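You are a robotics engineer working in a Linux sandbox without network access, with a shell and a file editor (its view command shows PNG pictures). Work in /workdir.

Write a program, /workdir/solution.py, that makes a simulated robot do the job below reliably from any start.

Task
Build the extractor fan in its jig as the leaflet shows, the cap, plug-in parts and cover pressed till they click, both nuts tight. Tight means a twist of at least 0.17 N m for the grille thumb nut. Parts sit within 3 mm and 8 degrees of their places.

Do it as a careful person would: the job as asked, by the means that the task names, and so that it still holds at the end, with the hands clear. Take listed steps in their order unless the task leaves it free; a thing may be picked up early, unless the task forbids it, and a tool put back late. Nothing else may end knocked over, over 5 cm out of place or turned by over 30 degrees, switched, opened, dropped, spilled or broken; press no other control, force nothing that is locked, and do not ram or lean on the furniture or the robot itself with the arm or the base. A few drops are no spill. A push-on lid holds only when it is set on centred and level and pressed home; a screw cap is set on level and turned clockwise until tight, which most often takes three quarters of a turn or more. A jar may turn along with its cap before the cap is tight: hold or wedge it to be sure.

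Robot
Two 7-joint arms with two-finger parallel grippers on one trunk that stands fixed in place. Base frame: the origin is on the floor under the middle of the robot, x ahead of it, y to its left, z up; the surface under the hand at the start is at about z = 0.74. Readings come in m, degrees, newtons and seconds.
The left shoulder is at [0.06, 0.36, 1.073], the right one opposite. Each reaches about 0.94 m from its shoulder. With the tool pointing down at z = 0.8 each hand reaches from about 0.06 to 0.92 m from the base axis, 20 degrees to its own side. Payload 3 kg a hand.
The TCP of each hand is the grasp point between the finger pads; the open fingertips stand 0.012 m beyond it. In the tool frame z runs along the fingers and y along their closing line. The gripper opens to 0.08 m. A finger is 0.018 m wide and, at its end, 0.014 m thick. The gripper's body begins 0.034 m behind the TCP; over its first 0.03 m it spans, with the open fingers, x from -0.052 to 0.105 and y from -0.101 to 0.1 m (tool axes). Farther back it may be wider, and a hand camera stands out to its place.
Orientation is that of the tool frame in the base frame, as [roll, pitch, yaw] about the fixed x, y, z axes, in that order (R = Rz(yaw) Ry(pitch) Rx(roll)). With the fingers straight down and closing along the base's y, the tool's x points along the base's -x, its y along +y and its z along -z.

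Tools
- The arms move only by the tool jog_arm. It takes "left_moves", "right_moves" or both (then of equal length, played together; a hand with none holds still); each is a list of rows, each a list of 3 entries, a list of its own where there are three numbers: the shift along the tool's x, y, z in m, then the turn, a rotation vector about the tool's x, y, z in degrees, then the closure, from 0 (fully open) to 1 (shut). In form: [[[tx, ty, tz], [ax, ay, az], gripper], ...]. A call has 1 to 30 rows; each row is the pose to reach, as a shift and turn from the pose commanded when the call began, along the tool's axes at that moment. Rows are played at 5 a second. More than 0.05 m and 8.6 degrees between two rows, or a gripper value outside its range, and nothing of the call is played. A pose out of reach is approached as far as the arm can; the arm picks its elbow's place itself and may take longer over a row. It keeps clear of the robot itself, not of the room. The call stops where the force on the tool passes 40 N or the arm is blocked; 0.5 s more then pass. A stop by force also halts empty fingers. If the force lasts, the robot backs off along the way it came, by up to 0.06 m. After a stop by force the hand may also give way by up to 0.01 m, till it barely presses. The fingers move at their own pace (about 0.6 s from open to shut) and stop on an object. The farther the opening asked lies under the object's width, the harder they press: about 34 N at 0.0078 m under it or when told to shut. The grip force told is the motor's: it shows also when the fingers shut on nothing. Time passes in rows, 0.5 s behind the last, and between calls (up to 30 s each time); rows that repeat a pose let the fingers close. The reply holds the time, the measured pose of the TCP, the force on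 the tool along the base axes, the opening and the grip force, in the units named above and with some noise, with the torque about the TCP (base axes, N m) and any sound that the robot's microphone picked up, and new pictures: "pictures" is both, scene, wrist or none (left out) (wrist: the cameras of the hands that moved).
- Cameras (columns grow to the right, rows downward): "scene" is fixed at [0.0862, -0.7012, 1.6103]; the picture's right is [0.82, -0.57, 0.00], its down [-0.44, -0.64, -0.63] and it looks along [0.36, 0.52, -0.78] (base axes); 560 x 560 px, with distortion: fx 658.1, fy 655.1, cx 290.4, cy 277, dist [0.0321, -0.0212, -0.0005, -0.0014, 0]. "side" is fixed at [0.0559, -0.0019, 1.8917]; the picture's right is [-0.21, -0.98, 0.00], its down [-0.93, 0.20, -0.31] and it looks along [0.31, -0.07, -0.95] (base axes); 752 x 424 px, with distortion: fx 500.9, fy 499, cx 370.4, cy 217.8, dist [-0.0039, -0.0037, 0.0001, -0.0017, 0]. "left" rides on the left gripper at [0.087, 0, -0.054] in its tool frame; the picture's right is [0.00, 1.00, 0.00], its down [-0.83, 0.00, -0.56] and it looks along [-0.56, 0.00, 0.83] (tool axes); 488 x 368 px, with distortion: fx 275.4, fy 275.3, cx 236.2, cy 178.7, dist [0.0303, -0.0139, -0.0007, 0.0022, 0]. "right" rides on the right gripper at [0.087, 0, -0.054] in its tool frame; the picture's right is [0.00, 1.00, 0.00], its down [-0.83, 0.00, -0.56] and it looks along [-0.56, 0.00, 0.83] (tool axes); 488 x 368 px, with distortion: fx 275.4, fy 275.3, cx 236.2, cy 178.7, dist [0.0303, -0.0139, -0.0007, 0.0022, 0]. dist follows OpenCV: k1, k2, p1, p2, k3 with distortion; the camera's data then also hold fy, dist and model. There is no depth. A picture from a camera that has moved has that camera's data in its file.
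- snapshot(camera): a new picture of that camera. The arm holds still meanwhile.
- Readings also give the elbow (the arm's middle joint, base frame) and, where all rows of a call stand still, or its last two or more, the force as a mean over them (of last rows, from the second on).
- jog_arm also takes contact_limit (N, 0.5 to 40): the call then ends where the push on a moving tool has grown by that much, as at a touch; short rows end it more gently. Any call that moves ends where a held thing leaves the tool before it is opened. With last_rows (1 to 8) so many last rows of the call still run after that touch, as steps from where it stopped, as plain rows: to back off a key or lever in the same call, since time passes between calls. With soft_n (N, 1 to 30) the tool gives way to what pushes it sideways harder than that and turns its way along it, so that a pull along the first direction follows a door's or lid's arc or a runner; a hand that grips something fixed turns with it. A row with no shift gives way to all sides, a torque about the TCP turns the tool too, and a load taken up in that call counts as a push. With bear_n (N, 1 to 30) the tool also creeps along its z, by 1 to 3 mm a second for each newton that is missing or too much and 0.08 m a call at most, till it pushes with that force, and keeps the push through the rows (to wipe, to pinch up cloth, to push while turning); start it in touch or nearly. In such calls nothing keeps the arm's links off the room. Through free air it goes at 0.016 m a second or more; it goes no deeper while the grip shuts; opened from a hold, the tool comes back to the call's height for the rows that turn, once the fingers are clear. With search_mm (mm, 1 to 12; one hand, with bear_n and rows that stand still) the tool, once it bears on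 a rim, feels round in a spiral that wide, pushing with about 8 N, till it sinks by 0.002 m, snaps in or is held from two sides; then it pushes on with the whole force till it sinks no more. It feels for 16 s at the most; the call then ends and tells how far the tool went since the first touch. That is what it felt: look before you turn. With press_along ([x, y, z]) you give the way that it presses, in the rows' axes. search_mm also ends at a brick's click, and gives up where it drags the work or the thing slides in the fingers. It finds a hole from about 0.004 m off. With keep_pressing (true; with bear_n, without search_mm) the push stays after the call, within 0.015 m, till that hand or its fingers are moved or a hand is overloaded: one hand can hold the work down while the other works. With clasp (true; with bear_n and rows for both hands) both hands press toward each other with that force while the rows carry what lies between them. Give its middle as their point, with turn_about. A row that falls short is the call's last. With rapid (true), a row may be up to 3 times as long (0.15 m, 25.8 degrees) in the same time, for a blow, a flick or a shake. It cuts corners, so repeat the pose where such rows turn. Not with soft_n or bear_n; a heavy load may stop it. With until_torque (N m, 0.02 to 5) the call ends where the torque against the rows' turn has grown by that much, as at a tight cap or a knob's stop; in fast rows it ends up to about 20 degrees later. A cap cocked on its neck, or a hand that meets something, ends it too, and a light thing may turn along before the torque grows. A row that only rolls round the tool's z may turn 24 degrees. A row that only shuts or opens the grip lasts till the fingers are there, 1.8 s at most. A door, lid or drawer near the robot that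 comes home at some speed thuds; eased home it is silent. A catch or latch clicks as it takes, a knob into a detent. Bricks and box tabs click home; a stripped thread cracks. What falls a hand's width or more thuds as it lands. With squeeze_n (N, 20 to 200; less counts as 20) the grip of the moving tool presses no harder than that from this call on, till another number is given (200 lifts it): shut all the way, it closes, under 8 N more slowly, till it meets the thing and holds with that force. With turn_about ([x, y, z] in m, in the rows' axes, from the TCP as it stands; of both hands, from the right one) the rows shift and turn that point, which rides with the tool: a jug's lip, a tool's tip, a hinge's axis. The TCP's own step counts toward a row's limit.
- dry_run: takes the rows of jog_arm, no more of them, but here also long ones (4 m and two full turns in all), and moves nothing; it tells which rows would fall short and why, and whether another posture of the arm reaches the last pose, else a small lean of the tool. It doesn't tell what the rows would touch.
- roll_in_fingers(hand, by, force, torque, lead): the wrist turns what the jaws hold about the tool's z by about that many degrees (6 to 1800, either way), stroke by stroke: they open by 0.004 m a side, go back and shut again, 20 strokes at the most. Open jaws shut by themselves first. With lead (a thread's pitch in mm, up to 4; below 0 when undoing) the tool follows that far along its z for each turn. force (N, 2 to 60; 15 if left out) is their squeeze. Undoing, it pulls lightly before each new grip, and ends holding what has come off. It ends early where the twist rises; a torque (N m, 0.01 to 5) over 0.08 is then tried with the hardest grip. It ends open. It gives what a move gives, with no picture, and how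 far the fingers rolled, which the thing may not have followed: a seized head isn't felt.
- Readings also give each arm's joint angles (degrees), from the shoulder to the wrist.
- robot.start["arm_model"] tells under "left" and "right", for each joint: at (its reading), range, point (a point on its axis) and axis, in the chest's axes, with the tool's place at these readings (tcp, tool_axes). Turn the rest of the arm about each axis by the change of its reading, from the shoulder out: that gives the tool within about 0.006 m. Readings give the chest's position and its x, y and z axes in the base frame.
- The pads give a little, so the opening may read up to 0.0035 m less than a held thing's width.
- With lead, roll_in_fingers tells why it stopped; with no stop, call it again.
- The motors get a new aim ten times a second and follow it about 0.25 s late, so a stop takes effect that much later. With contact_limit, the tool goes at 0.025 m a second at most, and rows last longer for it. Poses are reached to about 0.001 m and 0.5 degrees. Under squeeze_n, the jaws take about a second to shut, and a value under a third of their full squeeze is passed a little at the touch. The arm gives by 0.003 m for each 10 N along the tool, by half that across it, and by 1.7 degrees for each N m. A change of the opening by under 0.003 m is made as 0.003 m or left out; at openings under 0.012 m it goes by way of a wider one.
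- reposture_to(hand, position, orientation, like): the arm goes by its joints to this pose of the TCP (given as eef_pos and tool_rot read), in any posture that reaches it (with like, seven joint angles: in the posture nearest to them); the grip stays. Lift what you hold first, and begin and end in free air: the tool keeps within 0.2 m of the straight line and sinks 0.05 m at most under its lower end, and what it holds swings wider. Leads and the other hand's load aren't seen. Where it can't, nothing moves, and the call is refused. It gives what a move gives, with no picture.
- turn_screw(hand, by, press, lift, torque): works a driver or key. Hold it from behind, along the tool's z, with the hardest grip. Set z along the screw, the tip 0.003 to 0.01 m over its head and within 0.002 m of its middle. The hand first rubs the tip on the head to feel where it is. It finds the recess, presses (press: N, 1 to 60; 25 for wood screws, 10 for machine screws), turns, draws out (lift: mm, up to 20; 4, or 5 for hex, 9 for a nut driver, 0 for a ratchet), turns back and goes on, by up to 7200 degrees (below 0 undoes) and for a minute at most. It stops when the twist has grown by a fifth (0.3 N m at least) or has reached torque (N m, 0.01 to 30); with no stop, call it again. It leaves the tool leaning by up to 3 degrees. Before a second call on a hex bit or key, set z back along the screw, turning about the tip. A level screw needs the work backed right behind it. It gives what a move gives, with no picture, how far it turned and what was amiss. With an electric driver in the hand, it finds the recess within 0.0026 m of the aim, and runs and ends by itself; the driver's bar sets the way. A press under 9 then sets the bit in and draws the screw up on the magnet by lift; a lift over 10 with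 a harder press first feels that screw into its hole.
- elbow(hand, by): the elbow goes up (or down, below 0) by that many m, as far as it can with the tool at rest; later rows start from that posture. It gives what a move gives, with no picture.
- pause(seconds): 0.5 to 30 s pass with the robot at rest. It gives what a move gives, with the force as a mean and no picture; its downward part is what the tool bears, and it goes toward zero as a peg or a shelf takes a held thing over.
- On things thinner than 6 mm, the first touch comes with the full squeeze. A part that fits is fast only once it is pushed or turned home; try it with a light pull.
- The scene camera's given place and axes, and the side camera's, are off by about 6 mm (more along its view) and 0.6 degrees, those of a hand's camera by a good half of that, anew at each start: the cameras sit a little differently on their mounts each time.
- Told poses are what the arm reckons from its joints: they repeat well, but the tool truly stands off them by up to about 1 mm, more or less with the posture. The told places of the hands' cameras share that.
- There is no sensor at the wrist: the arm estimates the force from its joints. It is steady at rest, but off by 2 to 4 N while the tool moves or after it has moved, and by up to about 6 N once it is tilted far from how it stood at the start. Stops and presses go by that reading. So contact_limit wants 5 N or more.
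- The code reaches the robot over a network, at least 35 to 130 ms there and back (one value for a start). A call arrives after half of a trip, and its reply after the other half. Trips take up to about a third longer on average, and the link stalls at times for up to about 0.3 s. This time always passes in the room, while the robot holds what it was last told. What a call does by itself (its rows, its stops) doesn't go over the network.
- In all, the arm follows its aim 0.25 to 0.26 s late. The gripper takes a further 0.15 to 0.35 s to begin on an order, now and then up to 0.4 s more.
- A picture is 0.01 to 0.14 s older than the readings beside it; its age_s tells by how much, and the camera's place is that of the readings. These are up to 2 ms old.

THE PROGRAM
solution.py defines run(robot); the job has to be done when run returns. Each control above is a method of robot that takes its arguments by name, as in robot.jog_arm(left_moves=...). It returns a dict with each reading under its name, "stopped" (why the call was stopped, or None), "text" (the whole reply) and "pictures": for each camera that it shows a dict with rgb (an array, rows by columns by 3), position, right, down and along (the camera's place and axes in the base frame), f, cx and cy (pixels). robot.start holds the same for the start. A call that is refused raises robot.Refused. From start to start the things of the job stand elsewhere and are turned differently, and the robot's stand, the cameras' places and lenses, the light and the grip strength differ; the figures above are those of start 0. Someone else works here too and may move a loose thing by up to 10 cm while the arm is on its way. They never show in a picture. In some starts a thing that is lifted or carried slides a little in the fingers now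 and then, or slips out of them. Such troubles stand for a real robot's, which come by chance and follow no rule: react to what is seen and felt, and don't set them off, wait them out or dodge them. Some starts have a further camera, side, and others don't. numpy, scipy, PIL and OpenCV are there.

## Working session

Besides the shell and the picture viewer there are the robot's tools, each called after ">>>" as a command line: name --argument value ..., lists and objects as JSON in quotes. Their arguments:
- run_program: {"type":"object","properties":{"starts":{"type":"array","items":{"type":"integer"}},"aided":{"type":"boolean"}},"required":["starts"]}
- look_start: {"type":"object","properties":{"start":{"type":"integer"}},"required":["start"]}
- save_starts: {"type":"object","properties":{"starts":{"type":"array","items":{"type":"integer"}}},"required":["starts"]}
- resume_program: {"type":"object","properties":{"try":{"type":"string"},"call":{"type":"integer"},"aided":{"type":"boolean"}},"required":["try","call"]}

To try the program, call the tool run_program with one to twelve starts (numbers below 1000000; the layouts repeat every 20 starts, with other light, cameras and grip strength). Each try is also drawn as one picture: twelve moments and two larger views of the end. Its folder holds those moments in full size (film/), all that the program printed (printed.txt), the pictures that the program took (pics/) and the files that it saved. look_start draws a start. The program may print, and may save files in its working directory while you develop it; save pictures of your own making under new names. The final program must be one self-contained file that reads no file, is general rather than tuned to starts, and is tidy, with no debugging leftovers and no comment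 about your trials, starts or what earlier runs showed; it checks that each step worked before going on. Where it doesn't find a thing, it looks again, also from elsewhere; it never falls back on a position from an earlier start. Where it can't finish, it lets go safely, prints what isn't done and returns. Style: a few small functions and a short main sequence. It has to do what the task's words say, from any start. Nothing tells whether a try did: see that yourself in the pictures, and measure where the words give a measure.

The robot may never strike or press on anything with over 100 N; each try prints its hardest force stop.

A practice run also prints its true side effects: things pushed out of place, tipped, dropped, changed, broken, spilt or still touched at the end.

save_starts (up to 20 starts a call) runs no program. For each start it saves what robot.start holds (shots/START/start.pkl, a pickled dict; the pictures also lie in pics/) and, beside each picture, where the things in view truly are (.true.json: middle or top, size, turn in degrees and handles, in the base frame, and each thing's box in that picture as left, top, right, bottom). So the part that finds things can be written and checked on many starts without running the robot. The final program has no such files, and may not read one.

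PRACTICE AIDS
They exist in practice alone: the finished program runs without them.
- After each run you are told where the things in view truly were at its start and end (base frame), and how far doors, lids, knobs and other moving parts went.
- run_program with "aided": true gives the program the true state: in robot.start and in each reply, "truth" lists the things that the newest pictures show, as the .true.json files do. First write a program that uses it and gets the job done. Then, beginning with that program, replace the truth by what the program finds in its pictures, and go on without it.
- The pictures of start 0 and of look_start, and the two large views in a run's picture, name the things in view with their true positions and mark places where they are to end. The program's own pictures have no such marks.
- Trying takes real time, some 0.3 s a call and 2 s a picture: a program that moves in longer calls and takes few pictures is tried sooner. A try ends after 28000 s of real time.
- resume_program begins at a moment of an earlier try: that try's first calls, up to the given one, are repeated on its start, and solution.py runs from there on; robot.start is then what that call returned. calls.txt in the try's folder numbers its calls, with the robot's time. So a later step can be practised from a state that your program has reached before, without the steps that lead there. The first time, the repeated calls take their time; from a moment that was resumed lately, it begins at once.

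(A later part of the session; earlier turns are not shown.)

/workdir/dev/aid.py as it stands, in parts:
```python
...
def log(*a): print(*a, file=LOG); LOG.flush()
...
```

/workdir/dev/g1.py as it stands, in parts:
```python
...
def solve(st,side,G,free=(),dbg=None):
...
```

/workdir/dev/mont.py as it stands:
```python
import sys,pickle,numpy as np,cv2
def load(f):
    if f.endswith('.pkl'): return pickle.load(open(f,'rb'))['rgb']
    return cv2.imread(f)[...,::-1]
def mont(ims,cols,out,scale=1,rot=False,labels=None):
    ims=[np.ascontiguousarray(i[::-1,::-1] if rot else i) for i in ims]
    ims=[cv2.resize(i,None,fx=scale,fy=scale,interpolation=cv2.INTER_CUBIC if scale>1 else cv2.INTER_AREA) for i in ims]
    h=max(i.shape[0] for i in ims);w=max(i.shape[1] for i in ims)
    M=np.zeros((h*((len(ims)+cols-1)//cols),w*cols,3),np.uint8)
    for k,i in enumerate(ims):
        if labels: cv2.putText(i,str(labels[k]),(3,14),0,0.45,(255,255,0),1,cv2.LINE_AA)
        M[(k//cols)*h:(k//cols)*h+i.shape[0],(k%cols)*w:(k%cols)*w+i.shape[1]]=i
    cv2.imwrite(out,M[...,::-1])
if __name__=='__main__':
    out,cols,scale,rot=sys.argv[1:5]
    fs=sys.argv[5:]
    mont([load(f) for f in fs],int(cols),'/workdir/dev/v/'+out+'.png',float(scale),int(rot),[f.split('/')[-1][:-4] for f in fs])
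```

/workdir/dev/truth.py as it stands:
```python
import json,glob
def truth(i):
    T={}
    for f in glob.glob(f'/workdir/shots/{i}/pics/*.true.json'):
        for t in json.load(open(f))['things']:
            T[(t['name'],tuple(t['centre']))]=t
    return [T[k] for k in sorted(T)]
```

View /workdir/dev/v/a.png

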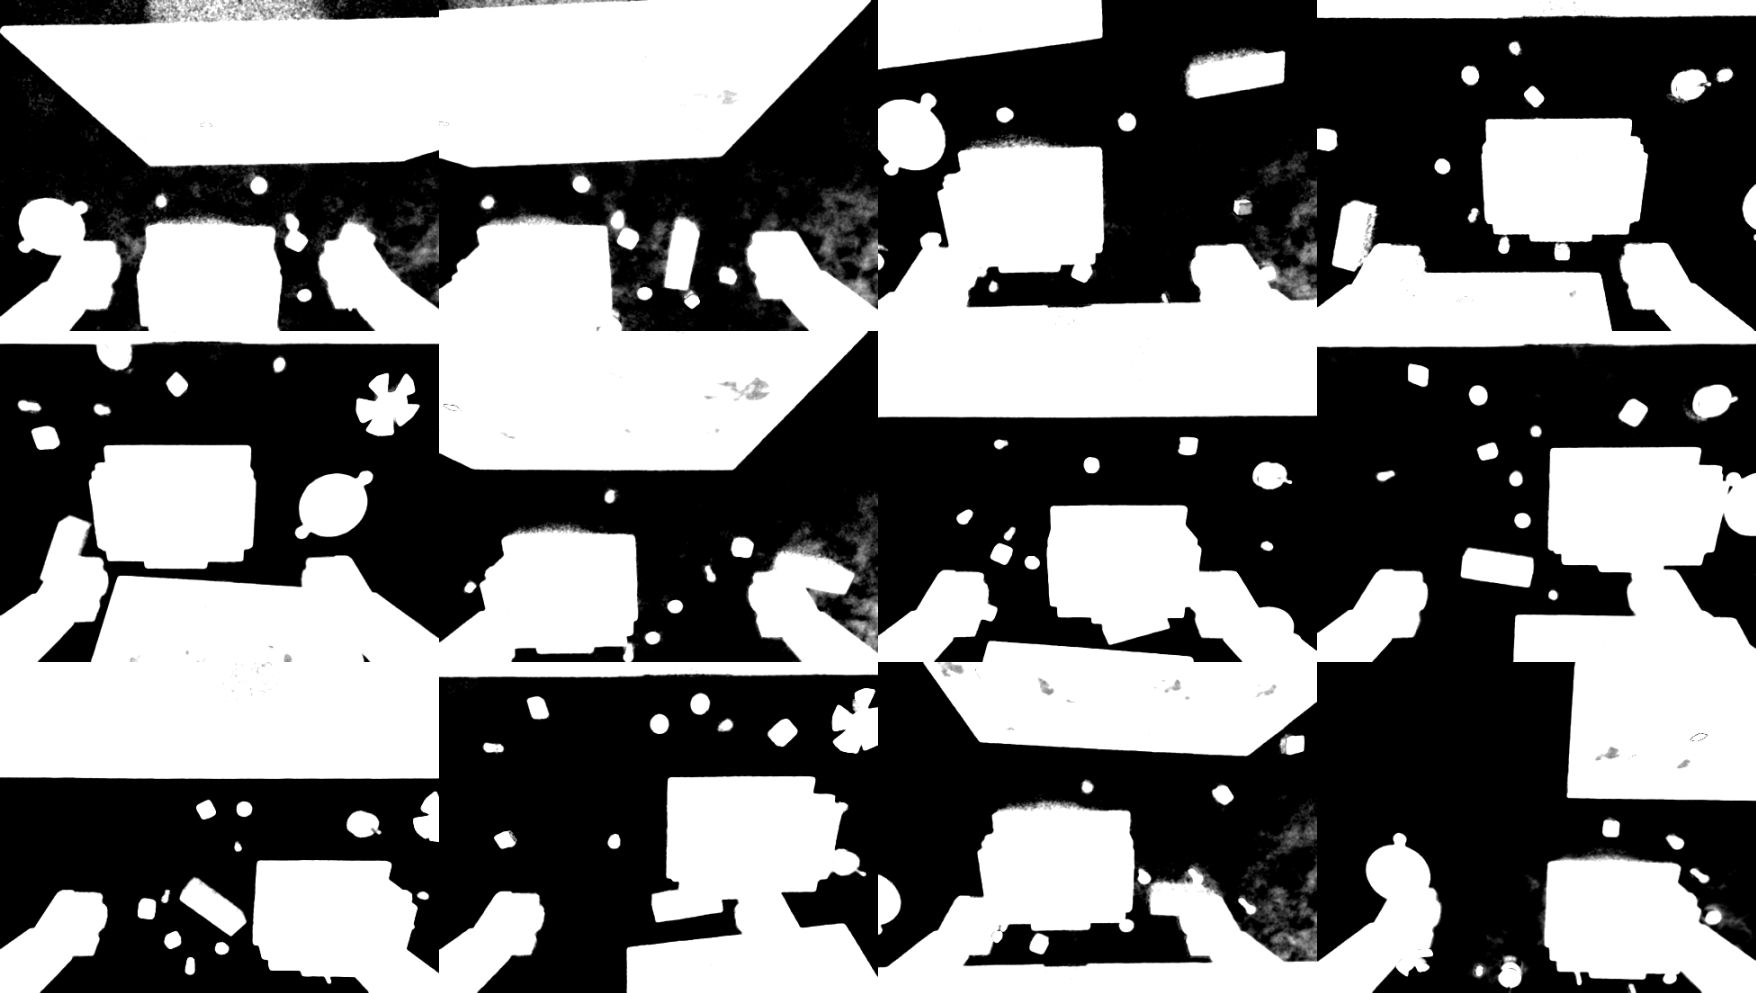

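```bash
mkdir -p /workdir/src; cd /workdir/src; cat > a_geometry.py <<'EOF'
"""Builds the extractor fan in its jig, in the order of the leaflet.

The hand cameras find the housing and the parts by fitting the outlines of simple models to
their pictures. The hands move over a height map of what was found, and each part is measured
in the fingers, set in, pressed or screwed home and then gauged.
"""
from collections import namedtuple
from dataclasses import dataclass
from itertools import product

import cv2
import numpy as np
from numpy.linalg import inv, norm
from scipy.spatial.transform import Rotation

MM = 0.001
TABLE = 0.74


class Setback(Exception):
    """A step went wrong in a way that looking again and retrying may mend."""


class Stuck(Exception):
    """The job cannot go on."""


# ---------------------------------------------------------------- poses and shapes

def pose(position=(0, 0, 0), roll=0.0, pitch=0.0, yaw=0.0):
    T = np.eye(4)
    T[:3, :3] = Rotation.from_euler("xyz", [roll, pitch, yaw], degrees=True).as_matrix()
    T[:3, 3] = position
    return T


def shift(x=0.0, y=0.0, z=0.0):
    return pose((x, y, z))


def nudged(T, x):
    """T shifted by x[:3] and turned about its origin by x[3:] (degrees), in the outer axes."""
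    T = T.copy()
    T[:3, :3] = Rotation.from_rotvec(x[3:6], degrees=True).as_matrix() @ T[:3, :3]
    T[:3, 3] += x[:3]
    return T


def carry(T, points):
    return np.asarray(points) @ T[:3, :3].T + T[:3, 3]


def heading(v):
    return np.degrees(np.arctan2(v[1], v[0]))


def wrap(angle, period=360):
    return (angle + period / 2) % period - period / 2


def cylinder(r, *heights, x=0, y=0):
    """Corner points in metres, from sizes in millimetres; one height gives a flat disc."""
    a = np.linspace(0, 2 * np.pi, 24 if r < 15 else 60, endpoint=False)
    return MM * np.array([(x + r * c, y + r * s, z) for z in heights for c, s in zip(np.cos(a), np.sin(a))])


def box(a, b, *heights, x=0, y=0):
    return MM * np.array([(x + i * a / 2, y + j * b / 2, z) for z in heights for i in (-1, 1) for j in (-1, 1)])


# A convex piece of a model. Its outline is lighter or darker inside than outside (tone), or just
# differs, or is not looked for. It hides the outlines of pieces on its own or a lower layer.
Shape = namedtuple("Shape", "points tone layer")
LIGHT, DARK, DIFFERS, UNSEEN = 1, -1, 0, None
EOF
cat > c_vision.py <<'EOF'


# ---------------------------------------------------------------- pictures

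class View:
    """A picture from a hand camera, with the hand's pose at that moment."""

    def __init__(self, picture, arm):
        self.arm, self.tool, self.fingers = arm, arm.pose, fingers(arm.width)
        self.told = shift(*picture["position"])
        self.told[:3, :3] = Rotation.from_matrix(np.c_[picture["right"], picture["down"], picture["along"]]).as_matrix()
        self.focal = np.array([picture["f"], picture.get("fy", picture["f"])])
        self.centre = np.array([picture["cx"], picture["cy"]])
        self.distortion = picture.get("dist", [0] * 5)
        self.image = cv2.GaussianBlur(picture["rgb"].astype("f4"), (0, 0), 0.7)
        self.size = np.array(self.image.shape[1::-1])

    @property
    def camera(self):
        return self.told @ self.arm.mount

    def project(self, local):
        """Pixels of points given in the camera's own frame."""
        x, y = np.moveaxis(local[..., :2] / np.maximum(local[..., 2:], 0.01), -1, 0)
        k1, k2, p1, p2, k3 = self.distortion
        r = np.minimum(x * x + y * y, 1.5)
        gain = 1 + r * (k1 + r * (k2 + r * k3)) + 2 * (p1 * np.clip(y, -1, 1) + p2 * np.clip(x, -1, 1))
        return self.centre + self.focal * np.stack([x * gain + p2 * r, y * gain + p1 * r], -1)

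    def pixels(self, points):
        return self.project(carry(inv(self.camera), points))

    def mask(self, T, shapes, corner=(0, 0), size=None):
        """The pixels that the shapes cover, in the whole picture or in a window of it."""
        mask = np.zeros((self.size if size is None else size)[::-1], "u1")
        for shape in shapes:
            outline = np.clip(self.pixels(carry(T, shape.points)) - corner, -9999, 9999)
            cv2.fillConvexPoly(mask, cv2.convexHull(np.int32(outline * 16)), 1, shift=4)
        return mask > 0

    def sample(self, image, points):
        """Values of an image of this view at a grid of places; NaN outside the picture."""
        at = self.pixels(points).astype("f4")
        return cv2.remap(image, at[..., 0], at[..., 1], cv2.INTER_LINEAR, borderValue=(np.nan,) * 4)

    def features(self):
        """Per pixel: how surely it isn't teal table, its log red and blue tint, its log brightness."""
        r, g, b = np.moveaxis(self.image, 2, 0)
        teal = (g - r > 0.15 * g + 3) & (np.abs(b - 0.88 * g) < 0.15 * g)
        red, blue, green = (np.median(v[teal]) for v in (r / (g + 1), b / (g + 1), g))
        around = cv2.medianBlur(g.astype("u1"), 31)
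        signs = (r - g * (1 + red) / 2 + 3, np.abs(b - g * blue) - 0.2 * g - 3, np.minimum(0.45 * around, 0.33 * green) - g)
        solid = np.clip(0.5 + np.max(signs, 0) / (4 + 0.08 * g), 0, 1)
        out = np.dstack([solid, np.log((r + 4) / (g + 4)), np.log((b + 4) / (g + 4)), np.log((g + 4) / green)])
        out[self.mask(self.tool, self.fingers)] = np.nan
        return out.astype("f4")


def outline_marks(view, bodies):
    """Points along the visible outlines of bodies, each a (pose in the camera's frame, shapes).

    A row holds the body's number, the point in the body's frame, the outward normal in the
    picture and the tone. A later body hides an earlier one.
    """
    pieces = []
    for number, (T, shapes) in enumerate(bodies):
        for shape in shapes:
            local = carry(T, shape.points)
            depth = np.maximum(local[:, 2], 0.01)
            flat = local[:, :2] / depth[:, None] * view.focal
            hull = cv2.convexHull(flat.astype("f4"), returnPoints=False)[:, 0]
            sides = np.roll(flat[hull], -1, 0) - flat[hull]
            lengths = norm(sides, axis=1) + 1e-9
            normals = sides[:, ::-1] * [1, -1] / lengths[:, None]
            pieces.append(((number, shape.layer), shape, hull, flat[hull], sides, lengths, normals, depth))
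    rows = [np.zeros((0, 7))]
    for piece in pieces:
        rank, shape, hull, corners, sides, lengths, normals, depth = piece
        if shape.tone is UNSEEN:
            continue
        run = np.r_[0, np.cumsum(lengths)]
        along = np.arange(1.5, run[-1], max(3.0, run[-1] / 400))
        side = np.searchsorted(run, along) - 1
        t = (along - run[side]) / lengths[side]
        at = corners[side] + t[:, None] * sides[side]
        shown = (np.abs(at + view.centre - view.size / 2) < view.size / 2 - 8).all(1)
        for other in pieces:
            if other is not piece and other[0] >= rank:
                shown &= (at @ other[6].T - (other[3] * other[6]).sum(1)).max(1) > 2
        a, b = hull[side], np.roll(hull, -1)[side]
        t = (t * depth[a] / (t * depth[a] + (1 - t) * depth[b]))[:, None]
        points = shape.points[a] * (1 - t) + shape.points[b] * t
        rows.append(np.c_[np.full(len(t), rank[0]), points, normals[side], np.full(len(t), shape.tone)][shown])
    return np.concatenate(rows)


def mark_pixels(view, bodies, marks):
    T = np.array([T for T, _ in bodies])[marks[:, 0].astype(int)]
    return view.project(np.einsum("nij,nj->ni", T[:, :3, :3], marks[:, 1:4]) + T[:, :3, 3])


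def nearest_edges(view, at, marks, reach):
    """For each mark, the pixel of the best edge within reach along its normal, and a weight."""
    if not len(marks):
        return at, np.zeros(0)
    normals, tone = marks[:, 4:6], marks[:, 6:]
    steps = np.arange(-reach - 1, reach + 1.1, 0.5)
    profile = 0
    for k in (-1, 0, 1):
        line = (at + k * normals[:, ::-1] * [1, -1])[:, None] + steps[:, None] * normals[:, None]
        profile += cv2.remap(view.image, line.astype("f4"), None, cv2.INTER_CUBIC, borderMode=cv2.BORDER_REPLICATE) / 3
    drop = profile[:, :-2] - profile[:, 2:]
    drop = np.where(tone == DIFFERS, np.sqrt((drop ** 2).mean(2)), tone * drop[..., 1:].mean(2))
    before, here, after, steps = drop[:, :-2], drop[:, 1:-1], drop[:, 2:], steps[2:-2]
    peaks = here * ((here >= before) & (here > after))
    best = np.arange(len(at)), np.argmax(peaks * np.exp(-0.5 * (steps / reach) ** 2), 1)
    bend = np.minimum(before[best] - 2 * here[best] + after[best], -1e-6)
    offset = steps[best[1]] + np.clip(0.25 * (before[best] - after[best]) / bend, -0.25, 0.25)
    return at + offset[:, None] * normals, np.clip((peaks[best] - 1.5) / 5, 0, 1)


def fit_outlines(scenes, spread, reaches=(8, 5, 3, 2, 2)):
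    """Finds the x, near zero within its spread, at which scenes(x) lie best on the pictures' edges.

    scenes(x) gives (view, bodies) pairs. Returns x and each body's share of outline on an edge.
    """
    spread = np.array(spread, float)
    free = np.diag(spread)[spread > 0]
    x = np.zeros(len(spread))
    for reach in reaches:
        found = []
        for view, bodies in scenes(x):
            marks = outline_marks(view, bodies)
            found.append((marks, *nearest_edges(view, mark_pixels(view, bodies, marks), marks, reach)))

        def misses(x):
            return np.concatenate([((mark_pixels(view, bodies, marks) - edges) * marks[:, 4:6]).sum(1)
                                   for (view, bodies), (marks, edges, _) in zip(scenes(x), found)])

        strength, miss = np.concatenate([f[2] for f in found]), misses(x)
        slope = np.stack([(misses(x + 0.01 * f) - miss) / 0.01 for f in free], 1)
        step = np.zeros(len(free))
        for scale in np.geomspace(reach, max(0.5, reach / 5), 8):
            weighted = slope.T * strength / (1 + ((miss + slope @ step) / scale) ** 2) ** 2
            step = -np.linalg.solve(weighted @ slope + np.eye(len(free)), weighted @ miss + x[spread > 0] / spread[spread > 0])
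        x += step @ free
    hit = (np.abs(misses(x)) < 1.2) & (strength > 0.2)
    owner = np.concatenate([f[0][:, 0] for f in found])
    return x, [hit[owner == k].sum() / max(10, (owner == k).sum()) for k in range(len(bodies))]


def seen_from(view, bodies, mount=np.zeros(6)):
    """The scene of a view: the bodies, given in the base frame, and the fingers before them."""
    back = inv(view.camera @ nudged(np.eye(4), mount))
    return view, [(back @ T, shapes) for T, shapes in [*bodies, (view.tool, view.fingers)]]
EOF
cat > /workdir/dev/d1.py <<'EOF'
# part dimensions from close-ups
import sys,pickle,glob,types
exec(open('/workdir/src/a_geometry.py').read())
def fingers(width):
    w=width/MM/2
    return [Shape(np.r_[box(21,17,-11,13,y=s*(w+7)),box(25,22,-24,-45,y=s*(w+17))],UNSEEN,0) for s in (1,-1)]
exec(open('/workdir/src/c_vision.py').read())
from mont import mont
ARMS={s:types.SimpleNamespace(mount=np.eye(4),side=s) for s in ('left','right')}
def load(f):
    p=pickle.load(open(f,'rb')); a=ARMS[p['side']]; a.pose=shift(*p['tcp']); a.pose[:3,:3]=p['R']; a.width=p['width']
    v=View(p,a); v.pic=p; v.name=f; return v
def draw(view,bodies,z=3,crop=None):
    im=cv2.resize((255*(view.pic['rgb']/255.)**.65).astype('u1'),None,fx=z,fy=z,interpolation=cv2.INTER_CUBIC)
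    m=outline_marks(view,bodies); at=mark_pixels(view,bodies,m); e,w=nearest_edges(view,at,m,2)
    for u,q,s in zip(at,e,w):
        cv2.circle(im,tuple(int(round(c)) for c in (u+.5)*z-.5),1 if z>2 else 0,(0,255,0) if norm(u-q)<1.2 and s>.2 else (255,0,0),-1)
    if crop:
        c=((at.min(0)+at.max(0))/2*z).astype(int); im=cv2.getRectSubPix(im,(crop,crop),(float(c[0]),float(c[1])))
    return im
STUDS=[(49,-24),(-49,74)]
HOUSING=[Shape(box(144,200,-4,6.7),LIGHT,0),
  *[Shape(box(a+6.6,b+6.6,0,6.5,x=x,y=-69),DARK,1) for a,b,x in ((16,24,-45),(16,16,-16),(14,26,45.1))],
  Shape(cylinder(12.3,0,9.3,x=14.1,y=-69),DARK,1),Shape(cylinder(47.85,0,y=25),DARK,1),
  *[Shape(cylinder(3,0,50,x=x,y=y),DIFFERS,2) for x,y in STUDS]]
def calibrate(views,H,reaches=(10,7,5,3,2,2)):
    def scenes(x): return [seen_from(v,[(nudged(H,x[:6]),HOUSING)],x[6:12] if v.arm.side=='left' else x[12:]) for v in views]
    x,q=fit_outlines(scenes,[.003,.003,.001,0,0,1]+([.003]*3+[.4]*3)*2,reaches)
    for k,s in enumerate(('left','right')): ARMS[s].mount=ARMS[s].mount@nudged(np.eye(4),x[6+6*k:12+6*k])
    return nudged(H,x[:6]),x,q
if __name__=='__main__':
    import time; np.set_printoptions(precision=2,suppress=True,linewidth=200)
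    for st in (0,21,22,23,24,25,26,27,28,29):
      for pats in (['S_*','C_*'],['S_*','C_*_[1345]'],['C_*'],['S_*']):
        for a in ARMS.values(): a.mount=np.eye(4)
        V=[load(f) for pat in pats for f in sorted(glob.glob(f'../runs/016_start{st}/{pat}.pkl'))]
        c=[t for v in V for t in v.pic['truth'] if t['name']=='fan housing'][0]['centre']
        t=time.time(); H,x,q=calibrate(V,shift(c[0]+.002,c[1]-.002,.813)); k=[1e3]*3+[1]*3
        print(st,len(V),'%.1fs q%.2f'%(time.time()-t,q[0]),(H[:3,3]-[c[0],c[1],.813])*1e3,'%.2f'%x[5],x[6:12]*k,x[12:]*k)
EOF
cd /workdir/dev; python3 d1.py
```

```text
0 22 0.7s q0.85 [0.41 0.48 1.18] -0.13 [-1.68  4.22 -1.94 -0.03 -0.22  0.09] [ 3.02 -0.86  1.83  0.06  0.17  0.17]
0 18 0.6s q0.87 [0.29 0.59 0.1 ] -0.07 [-1.61  3.24 -1.13 -0.09 -0.2   0.05] [ 3.35 -1.4   2.7   0.04  0.13  0.18]
0 12 0.6s q0.84 [0.49 0.39 0.81] 0.07 [-1.58  3.62 -1.56 -0.16 -0.24 -0.1 ] [ 2.02 -1.73  2.11 -0.1   0.43 -0.1 ]
0 10 0.2s q0.87 [0.26 1.03 0.18] -0.11 [ 0.28  3.35 -0.56 -0.1  -0.4   0.1 ] [ 3.68 -2.05  2.48 -0.04  0.13  0.23]
21 22 0.8s q0.86 [ 0.14 -0.02  0.69] -0.07 [ 0.28  0.24  0.02 -0.03  0.1   0.4 ] [ 0.1  -0.26  3.51 -0.25  0.34 -0.13]
21 18 0.6s q0.82 [-0.11  0.21  2.56] -0.03 [ 0.68  1.11 -1.64  0.02  0.07  0.38] [ 0.87  1.09  2.08 -0.17  0.2  -0.14]
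21 12 0.5s q0.87 [ 0.12 -0.07  0.81] 0.05 [ 0.65  0.04 -0.17 -0.11 -0.    0.26] [-0.06  0.02  3.39 -0.18  0.38 -0.22]
21 10 0.2s q0.86 [0.35 0.57 0.52] -0.10 [-1.73  0.07  1.29  0.01  0.38  0.52] [ 1.68 -0.15  4.01 -0.27  0.12 -0.07]
22 22 0.9s q0.76 [-0.15 -0.05  0.62] 0.07 [-3.42  2.21 -0.76 -0.02  0.4   0.06] [ 1.61  0.18  4.66 -0.1  -0.26  0.07]
22 18 0.6s q0.82 [1.09 0.59 0.66] -0.01 [-1.41  1.94 -0.82 -0.05  0.15 -0.15] [ 1.08  1.93  4.84  0.09 -0.08  0.24]
22 12 0.6s q0.74 [-0.21 -0.05  0.82] 0.05 [-3.21  2.24 -0.87 -0.05  0.31  0.21] [ 1.74  0.3   4.5  -0.09 -0.29  0.08]
22 10 0.3s q0.87 [0.74 0.33 0.25] -0.11 [-0.57  0.99 -0.55 -0.12  0.03 -0.17] [ 2.58  2.14  3.88  0.21 -0.38  0.34]
23 22 0.8s q0.86 [-0.14  0.48 -0.81] 0.06 [-2.75 -0.77  5.34 -0.19  0.33 -0.02] [ 1.16  2.26  5.32 -0.18  0.28 -0.44]
23 18 0.6s q0.87 [-0.37  0.66 -0.45] -0.02 [-3.2  -0.93  4.99 -0.23  0.41  0.07] [ 1.23  2.29  4.53 -0.14  0.29 -0.38]
23 12 0.5s q0.89 [-0.09  0.4  -0.67] -0.40 [-2.7   0.17  4.93  0.04  0.32  0.41] [ 2.31  2.4   5.32 -0.18 -0.09 -0.09]
23 10 0.3s q0.88 [-0.27  0.57  0.61] 0.04 [-3.76 -0.99  3.71 -0.27  0.47 -0.  ] [ 2.79  2.55  2.62 -0.2   0.03 -0.47]
24 22 0.8s q0.77 [-0.98  0.88  0.88] 0.05 [-3.35 -1.89  2.21  0.09  0.18 -0.04] [ 3.82  4.37  3.57 -0.27 -0.02 -0.3 ]
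24 18 0.6s q0.80 [-0.97  0.8   0.35] 0.04 [-3.49 -2.3   2.73  0.04  0.18 -0.05] [ 2.8   1.19  2.87 -0.63  0.18 -0.41]
24 12 0.6s q0.77 [-0.94  0.84  0.82] 0.39 [-4.21 -1.61  2.26  0.16  0.42 -0.34] [ 2.13  4.43  3.91 -0.18  0.44 -0.32]
24 10 0.2s q0.81 [-1.17  1.32  0.44] 0.13 [-2.54 -2.79  2.66 -0.02  0.04 -0.01] [ 1.22  5.29  1.86 -0.04  0.33 -0.57]
25 22 0.8s q0.72 [ 0.83 -0.04  0.29] 0.09 [  4.37   0.85 -14.41   0.2   -0.18  -0.41] [ 0.02 -1.84  1.72 -0.25  0.13  0.02]
25 18 0.6s q0.76 [ 0.84 -0.09  0.35] 0.21 [  0.26   0.29 -11.62  -0.06   0.31  -0.17] [-0.03 -1.97  1.75 -0.3   0.13 -0.07]
25 12 0.6s q0.72 [ 0.85 -0.06  0.11] 0.28 [  3.36   2.09 -13.94   0.64   0.14  -0.9 ] [-0.49 -1.93  1.86 -0.25  0.27 -0.12]
25 10 0.2s q0.88 [-0.42  0.95 -1.04] 0.17 [  0.86  -1.29 -11.26  -0.11   0.33  -0.01] [ 1.67 -1.84  0.36 -0.09 -0.15 -0.21]
26 22 0.8s q0.73 [ 0.67 -0.38  0.5 ] -0.00 [-2.67  2.86  3.03  0.52  0.06 -0.05] [ 3.34 -0.51 10.7  -0.24 -0.09  0.54]
26 18 0.6s q0.78 [ 0.72 -0.38  1.88] -0.03 [-4.25  2.45  3.02  0.15  0.16  0.23] [ 3.61  0.36  9.62 -0.2  -0.16  0.54]
26 12 0.6s q0.73 [ 0.69 -0.42  0.5 ] 0.40 [-3.42  3.21  3.17  0.59  0.24 -0.29] [ 2.69 -0.5  10.67 -0.22  0.11  0.18]
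26 10 0.2s q0.85 [0.   0.27 1.11] 0.15 [-2.28 -0.22  1.48  0.04 -0.13  0.04] [ 3.47  2.29  9.32  0.12 -0.18  0.36]
27 22 0.8s q0.82 [-0.23 -0.48  1.5 ] 0.01 [3.1  5.9  0.57 0.06 0.29 0.1 ] [ 3.03  4.95 -8.03 -0.17 -0.06  0.13]
27 18 0.6s q0.82 [-0.64 -0.79  0.55] -0.03 [ 2.61  5.01  1.14 -0.02  0.33  0.16] [ 3.25  3.19 -7.32 -0.32 -0.15  0.13]
27 12 0.5s q0.78 [-0.55 -0.76 -1.31] 0.47 [ 1.59  3.77  2.69 -0.06  0.65 -0.3 ] [ 2.2   2.41 -5.82 -0.28  0.19 -0.22]
27 10 0.2s q0.87 [-0.56 -1.1  -0.56] 0.11 [ 2.46  4.39  2.39 -0.07  0.33  0.13] [ 0.17  5.01 -4.63 -0.15  0.27 -0.26]
28 22 0.7s q0.85 [-0.26 -0.41 -0.44] 0.02 [ 3.02 -0.17 -1.08  0.1  -0.16  0.15] [ 4.79  1.34  0.18 -0.32  0.28  0.08]
28 18 0.5s q0.87 [-0.52  0.31  0.27] 0.00 [ 2.2  -0.04 -2.08  0.11 -0.06  0.24] [ 5.09  1.49 -0.92 -0.27  0.35  0.13]
28 12 0.5s q0.83 [-0.22 -0.57 -0.34] 0.02 [ 2.54 -0.07 -0.93  0.1   0.    0.15] [ 5.06  1.28  0.04 -0.34  0.18  0.04]
28 10 0.2s q0.90 [-0.69  0.16 -0.5 ] 0.01 [ 2.66 -0.01 -1.61  0.15 -0.13  0.24] [ 5.45  2.89 -2.43  0.01  0.14  0.1 ]
29 22 0.7s q0.80 [0.06 0.24 1.11] 0.04 [-1.04  0.7  -3.27  0.06 -0.55 -0.28] [ 0.5  -0.83 -7.95  0.11  0.24 -0.29]
29 18 0.6s q0.82 [0.06 0.32 0.67] 0.08 [-1.15  1.02 -2.95  0.13 -0.53 -0.29] [ 0.47 -1.07 -7.52  0.1   0.25 -0.29]
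29 12 0.6s q0.80 [0.05 0.26 0.93] -0.36 [-0.35  0.65 -3.15  0.08 -0.73 -0.03] [ 1.13 -1.2  -7.8   0.03  0.07  0.08]
29 10 0.2s q0.82 [ 0.15  0.68 -0.51] 0.10 [-4.94 -1.9  -0.71 -0.27 -0.12 -0.29] [-0.73 -1.38 -5.36  0.07  0.42 -0.33]
```

```bash
cd /workdir/dev; cat > d2.py <<'EOF'
from d1 import *
np.set_printoptions(precision=2,suppress=True,linewidth=200)
def cal(views,H,zs=.001,reaches=(16,10,7,5,3,3,2,2)):
    a=views[0].arm; a.mount=np.eye(4)
    x,q=fit_outlines(lambda x:[seen_from(v,[(nudged(H,x[:6]),HOUSING)],x[6:]) for v in views],[.003,.003,zs,0,0,1,.003,.003,.007,.3,.3,.3],reaches)
    a.mount=nudged(np.eye(4),x[6:]); return nudged(H,x[:6]),x,q
def work(v,z):
    C=inv(v.tool)@v.camera; d=C[:3,:3]@carry(inv(inv(v.tool)@v.told),[0,0,z]); return (C[:3,3]+d*(z-C[2,3])/d[2])[:2]*1e3
if __name__=='__main__':
  for st in (0,21,22,23,24,25,26,27,28,29):
    for side in ('left','right'):
        V=[load(f) for f in sorted(glob.glob(f'../runs/016_start{st}/C_{side}*.pkl'))]
        c=[t for v in V for t in v.pic['truth'] if t['name']=='fan housing'][0]['centre']; H0=shift(c[0]+.002,c[1]-.002,.813); k=[1e3]*3+[1]*3
        out=[]
        for sub in ([1,3,4,5],[1,2,4],range(6)):
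            H,x,q=cal([V[i] for i in sub],H0); out.append(work(V[0],.06))
        e=[]
        for v in V:
            y,_=fit_outlines(lambda x:[seen_from(v,[(nudged(H,x),HOUSING)])],[.002]*3+[0,0,1],(3,2,2)); e.append(y[[0,1,2,5]]*[1e3,1e3,1e3,1])
        print(st,side[0],'q%.2f'%q[0],(H[:3,3]-[c[0],c[1],.813])*1e3,x[6:]*k,*out,np.abs(e).max(0))
        if st==26 and side=='right': mont([draw(*seen_from(v,[(H,HOUSING)]),z=2) for v in V[1:5]],2,'v/a.png',.8)
EOF
python3 d2.py
```

```text
0 l q0.92 [ 0.83  0.26 -0.08] [-1.89  3.58 -0.67 -0.09 -0.14 -0.16] [-4.75 -2.17] [-4.88 -2.37] [-4.87 -2.23] [0.22 0.12 0.31 0.03]
0 r q0.92 [-0.22  0.52 -0.71] [ 2.54 -2.81  3.32 -0.12  0.35 -0.05] [2.37 3.5 ] [2.54 3.47] [3.37 3.38] [0.09 0.11 0.37 0.07]
21 l q0.92 [ 0.66 -0.24 -0.01] [ 0.83  0.78  0.65  0.15 -0.02  0.35] [-0.5   0.52] [-7.16  0.37] [-0.46  0.73] [0.16 0.45 0.36 0.08]
21 r q0.92 [-0.33  0.19  0.92] [ 1.06  0.07  3.36 -0.19  0.14  0.06] [0.58 1.43] [0.73 1.39] [-0.45  1.39] [0.19 0.22 0.43 0.03]
22 l q0.92 [1.25 0.64 0.27] [-1.78  1.43 -0.5  -0.13  0.27 -0.38] [-1.93 -0.9 ] [-2.39 -0.75] [-2.27 -1.05] [0.25 0.1  0.17 0.05]
22 r q0.92 [-0.32 -0.02  0.89] [ 2.06  0.28  4.47 -0.11 -0.37  0.19] [0.27 0.96] [0.5  1.06] [-0.38  1.16] [0.23 0.19 0.2  0.03]
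23 l q0.92 [-0.42  0.81 -0.2 ] [-2.1  -0.59  4.7  -0.18  0.12  0.56] [ 0.21 -2.07] [-9.25 -1.73] [ 0.5  -1.89] [0.31 0.28 0.25 0.1 ]
23 r q0.91 [ 0.07 -0.    0.34] [ 1.45  3.09  4.25 -0.14  0.11 -0.36] [-3.31  1.78] [-3.55  1.93] [-4.01  1.77] [0.42 0.15 0.22 0.04]
24 l q0.93 [-1.12  0.86  1.2 ] [-4.34 -1.67  1.99  0.1   0.45 -0.4 ] [ 3.23 -3.04] [ 2.62 -2.77] [ 2.54 -3.24] [0.31 0.15 0.11 0.03]
24 r q0.92 [ 0.17 -0.12  0.45] [ 1.45  3.22  3.26 -0.36  0.45 -0.63] [-4.37  2.92] [-4.71  2.71] [-4.93  2.66] [0.16 0.24 0.32 0.04]
25 l q0.93 [-1.12  0.96  1.19] [  0.57  -1.32 -13.48  -0.23   0.5   -0.3 ] [1.12 1.96] [1.74 2.05] [-0.02  2.  ] [0.34 0.53 0.42 0.08]
25 r q0.91 [ 0.89 -0.07  0.17] [-0.75 -1.86  1.82 -0.24  0.34 -0.25] [1.67 0.29] [1.28 0.21] [1.73 0.11] [0.06 0.14 0.13 0.06]
26 l q0.92 [-1.    0.73 -1.16] [-3.45 -1.55  4.98 -0.06  0.08  0.12] [ 1.27 -3.39] [-8.14 -3.16] [ 2.1  -3.32] [0.11 0.24 0.29 0.02]
26 r q0.92 [ 0.73 -0.44  0.38] [ 2.58 -0.6  10.77 -0.23  0.14  0.14] [0.48 2.95] [0.94 2.74] [0.88 2.88] [0.17 0.22 0.35 0.05]
27 l q0.92 [-0.74 -0.98 -0.93] [ 0.89  3.52  2.29 -0.16  0.81 -0.5 ] [-5.54  3.27] [-8.42  3.41] [-4.77  2.98] [0.14 0.29 0.28 0.08]
27 r q0.92 [0.16 0.11 0.21] [ 1.98  3.78 -6.26 -0.35  0.19 -0.05] [-6.   2.7] [-5.25  2.24] [-6.41  2.53] [0.34 0.13 0.17 0.02]
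28 l q0.92 [-0.48  0.48  0.12] [ 2.47 -0.2  -1.91  0.09 -0.12  0.39] [0.48 1.94] [0.24 1.9 ] [0.39 2.13] [0.15 0.13 0.23 0.05]
28 r q0.92 [-0.22 -0.75  0.16] [ 5.05  1.77 -0.47 -0.26  0.17  0.07] [-2.72  5.38] [-2.8   5.36] [-3.1   5.47] [0.25 0.14 0.29 0.04]
29 l q0.90 [-0.89 -0.24  0.29] [-3.74 -1.05 -2.58 -0.22  0.03 -0.64] [ 0.67 -3.28] [-0.97 -3.42] [ 0.46 -3.59] [0.24 0.22 0.4  0.05]
29 r q0.92 [0.28 0.42 0.6 ] [ 0.92 -1.21 -7.41  0.04  0.11  0.13] [1.55 1.26] [0.97 1.06] [1.14 1.2 ] [0.28 0.16 0.36 0.12]
```

View /workdir/dev/v/a.png

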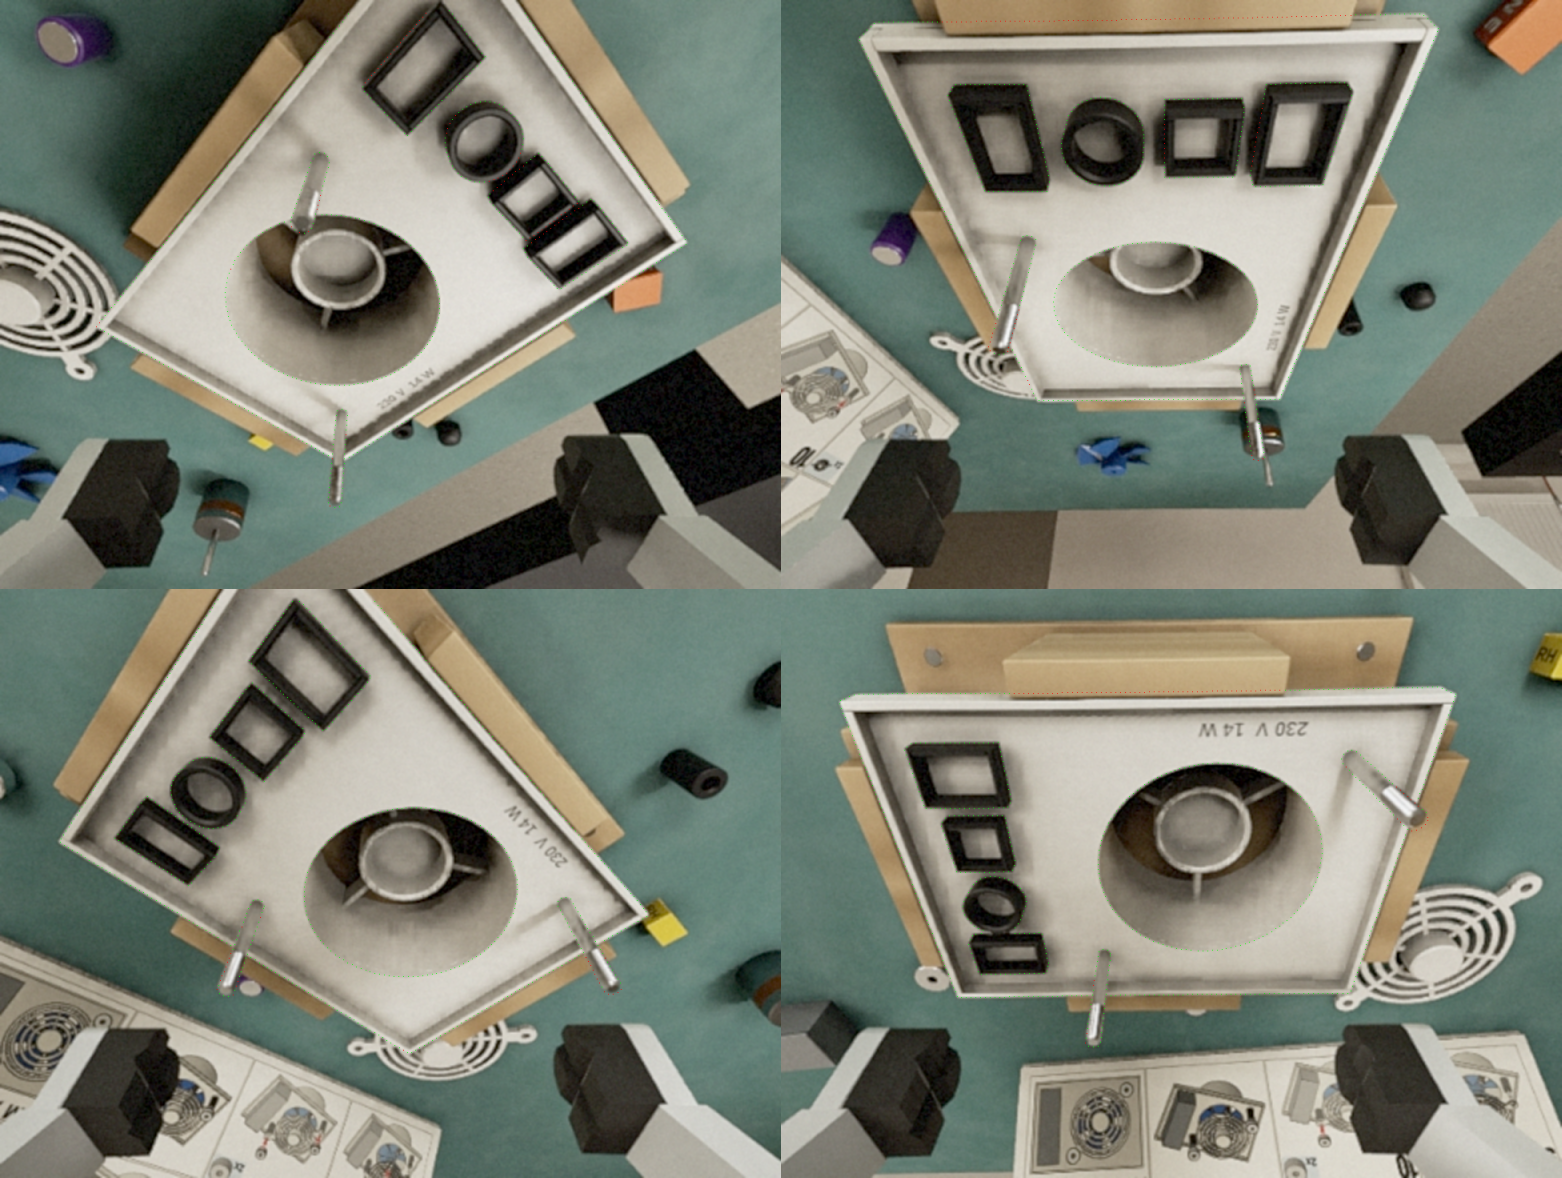

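```bash
cd /workdir/dev; cat > d3.py <<'EOF'
from d2 import *
from truth import truth
for side in ('left','right'):
    H,x,q=cal([load(f) for f in sorted(glob.glob(f'../runs/016_start0/C_{side}*.pkl'))],shift(.495,-.05,.813),.0003)
T={t['name']+('2' if t['centre'][0]<.4 and ('nut' in t['name'] or 'spacer' in t['name']) else ''):t for t in truth(0)}
def P(name,yaw=0): t=T[name]; return pose([*t['centre'][:2],.74],yaw=t['yaw']+yaw)
R4='../runs/004_start0/'
cases={
'motor':(P('fan motor'),[R4+'motor.pkl',R4+'cap.pkl','../runs/007_start0/motor_pre.pkl'],dict(r=20.5,h=38,rt=19.5,rs=3,hs=70),lambda r,h,rt,rs,hs:[Shape(cylinder(r,0,h-1),DIFFERS,0),Shape(cylinder(rt,h),DIFFERS,1),Shape(cylinder(rs,h,hs),DIFFERS,2)]),
'imp':(P('fan impeller'),[R4+'imp.pkl',R4+'imp_top.pkl','../runs/007_start0/impeller_pre.pkl'],dict(r=14,h=25,rh=3.3),lambda r,h,rh:[Shape(cylinder(r,h-1),DIFFERS,0),Shape(cylinder(rh,h),DARK,1)]),
'cap':(P('shaft cap'),[R4+'cap.pkl',R4+'motor.pkl','../runs/007_start0/cap_pre.pkl'],dict(r=9.7,h=9,r2=6,h2=14,r0=9),lambda r,h,r2,h2,r0:[Shape(np.r_[cylinder(r0,0),cylinder(r,1,h),cylinder(r2,h2)],DARK,0)]),
'spacer':(P('grille spacer'),[R4+'spacer.pkl','../runs/011_start0/spacer_pre.pkl'],dict(r=7.5,h=30),lambda r,h:[Shape(cylinder(r,0,h),DARK,0)]),
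'capa':(P('capacitor'),[R4+'spacer.pkl','../runs/009_start0/capacitor_pre.pkl',R4+'timer_top.pkl'],dict(r=9,h=26.5,rt=7.2,ht=27),lambda r,h,rt,ht:[Shape(cylinder(r,0,h),DIFFERS,0),Shape(cylinder(rt,ht),LIGHT,1)]),
'nut':(P('grille thumb nut'),[R4+'nut.pkl','../runs/012_start0/nut_pre.pkl'],dict(r=12,h=13,rt=11.5,ht=14,rh=3.3),lambda r,h,rt,ht,rh:[Shape(cylinder(r,1,h),DIFFERS,0),Shape(cylinder(rt,ht),DIFFERS,1),Shape(cylinder(rh,ht),DIFFERS,2)]),
'cover':(P('wiring cover',90),[R4+'cover.pkl','../runs/009_start0/cover_pre.pkl'],dict(a=120,b=40,h=32),lambda a,b,h:[Shape(box(a,b,0,h),DIFFERS,0),Shape(box(a,b,h),DIFFERS,1)]),
'grille':(P('fan grille',45),[R4+'grille.pkl',R4+'grille_top.pkl','../runs/011_start0/fan grille_pre.pkl'],dict(r=53,h=5,e=69.3,re=9,rh=3.7,rk=16.5,hk=18),lambda r,h,e,re,rh,rk,hk:[Shape(cylinder(r,0,h),LIGHT,0),*[Shape(cylinder(re,0,h,x=s*e),LIGHT,0) for s in(1,-1)],*[Shape(cylinder(rh,h,x=s*e),DARK,1) for s in(1,-1)],Shape(cylinder(rk,hk-1),DIFFERS,1)]),
'term':(P('terminal block')@shift(0,0,.007)@pose(roll=90)@shift(0,0,-.012),[R4+f'term_{k}.pkl' for k in(-12,168,78)],dict(a=26,b=14,h=24),lambda a,b,h:[Shape(box(a,b,12-h/2,12+h/2),DIFFERS,0)]),
'sens':(P('damp sensor')@shift(0,0,.008)@pose(roll=90)@shift(0,0,-.012),[R4+f'sens_{k}.pkl' for k in(-46,44)],dict(a=16,b=16,h=24),lambda a,b,h:[Shape(box(a,b,12-h/2,12+h/2),DIFFERS,0)]),
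}
ims=[]
for n,(T0,fs,d,make) in cases.items():
    V=[load(f) for f in fs]; d0=np.array(list(d.values()),float)
    sc=lambda x:[seen_from(v,[(nudged(T0,x),make(*(d0+x[6:])))]) for v in V]
    x,q=fit_outlines(sc,[.002,.002,0,0,0,2]+[3 if k=='r' and n=='grille' else 1 for k in d],(8,6,4,3,2,2))
    print(n,'q%.2f'%q[0],x[:2]*1e3,'%.1f'%x[5],dict(zip(d,np.round(d0+x[6:],1).tolist())))
    for s in sc(x)[:2]: ims.append(cv2.resize(draw(*s,z=4,crop={'cover':1000,'grille':1100,'imp':500,'motor':500}.get(n,360)),(360,360),interpolation=cv2.INTER_AREA))
mont(ims,5,'v/a.png')
EOF
python3 d3.py
```

```text
motor q0.58 [0.15 0.05] -0.0 {'r': 20.5, 'h': 38.0, 'rt': 19.5, 'rs': 3.0, 'hs': 70.0}
imp q0.45 [0.14 0.03] -0.1 {'r': 14.0, 'h': 25.0, 'rh': 3.3}
cap q0.74 [ 0.54 -0.14] -0.0 {'r': 9.7, 'h': 9.0, 'r2': 6.0, 'h2': 14.0, 'r0': 9.0}
spacer q0.77 [0.04 0.86] -0.1 {'r': 7.5, 'h': 30.0}
capa q0.90 [-0.44  0.89] -0.2 {'r': 9.0, 'h': 26.5, 'rt': 7.2, 'ht': 27.0}
nut q0.80 [-0.11  0.21] -0.1 {'r': 12.0, 'h': 13.0, 'rt': 11.5, 'ht': 14.0, 'rh': 3.3}
cover q0.85 [0.37 0.03] 0.6 {'a': 120.0, 'b': 40.0, 'h': 32.0}
grille q0.34 [ 0.86 -0.01] -0.0 {'r': 53.0, 'h': 5.0, 'e': 69.3, 're': 9.0, 'rh': 3.7, 'rk': 16.5, 'hk': 18.0}
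term q0.82 [ 0.58 -0.3 ] 0.5 {'a': 26.0, 'b': 14.0, 'h': 24.0}
sens q0.49 [ 4.36 -0.77] -0.5 {'a': 16.0, 'b': 16.0, 'h': 24.0}
```

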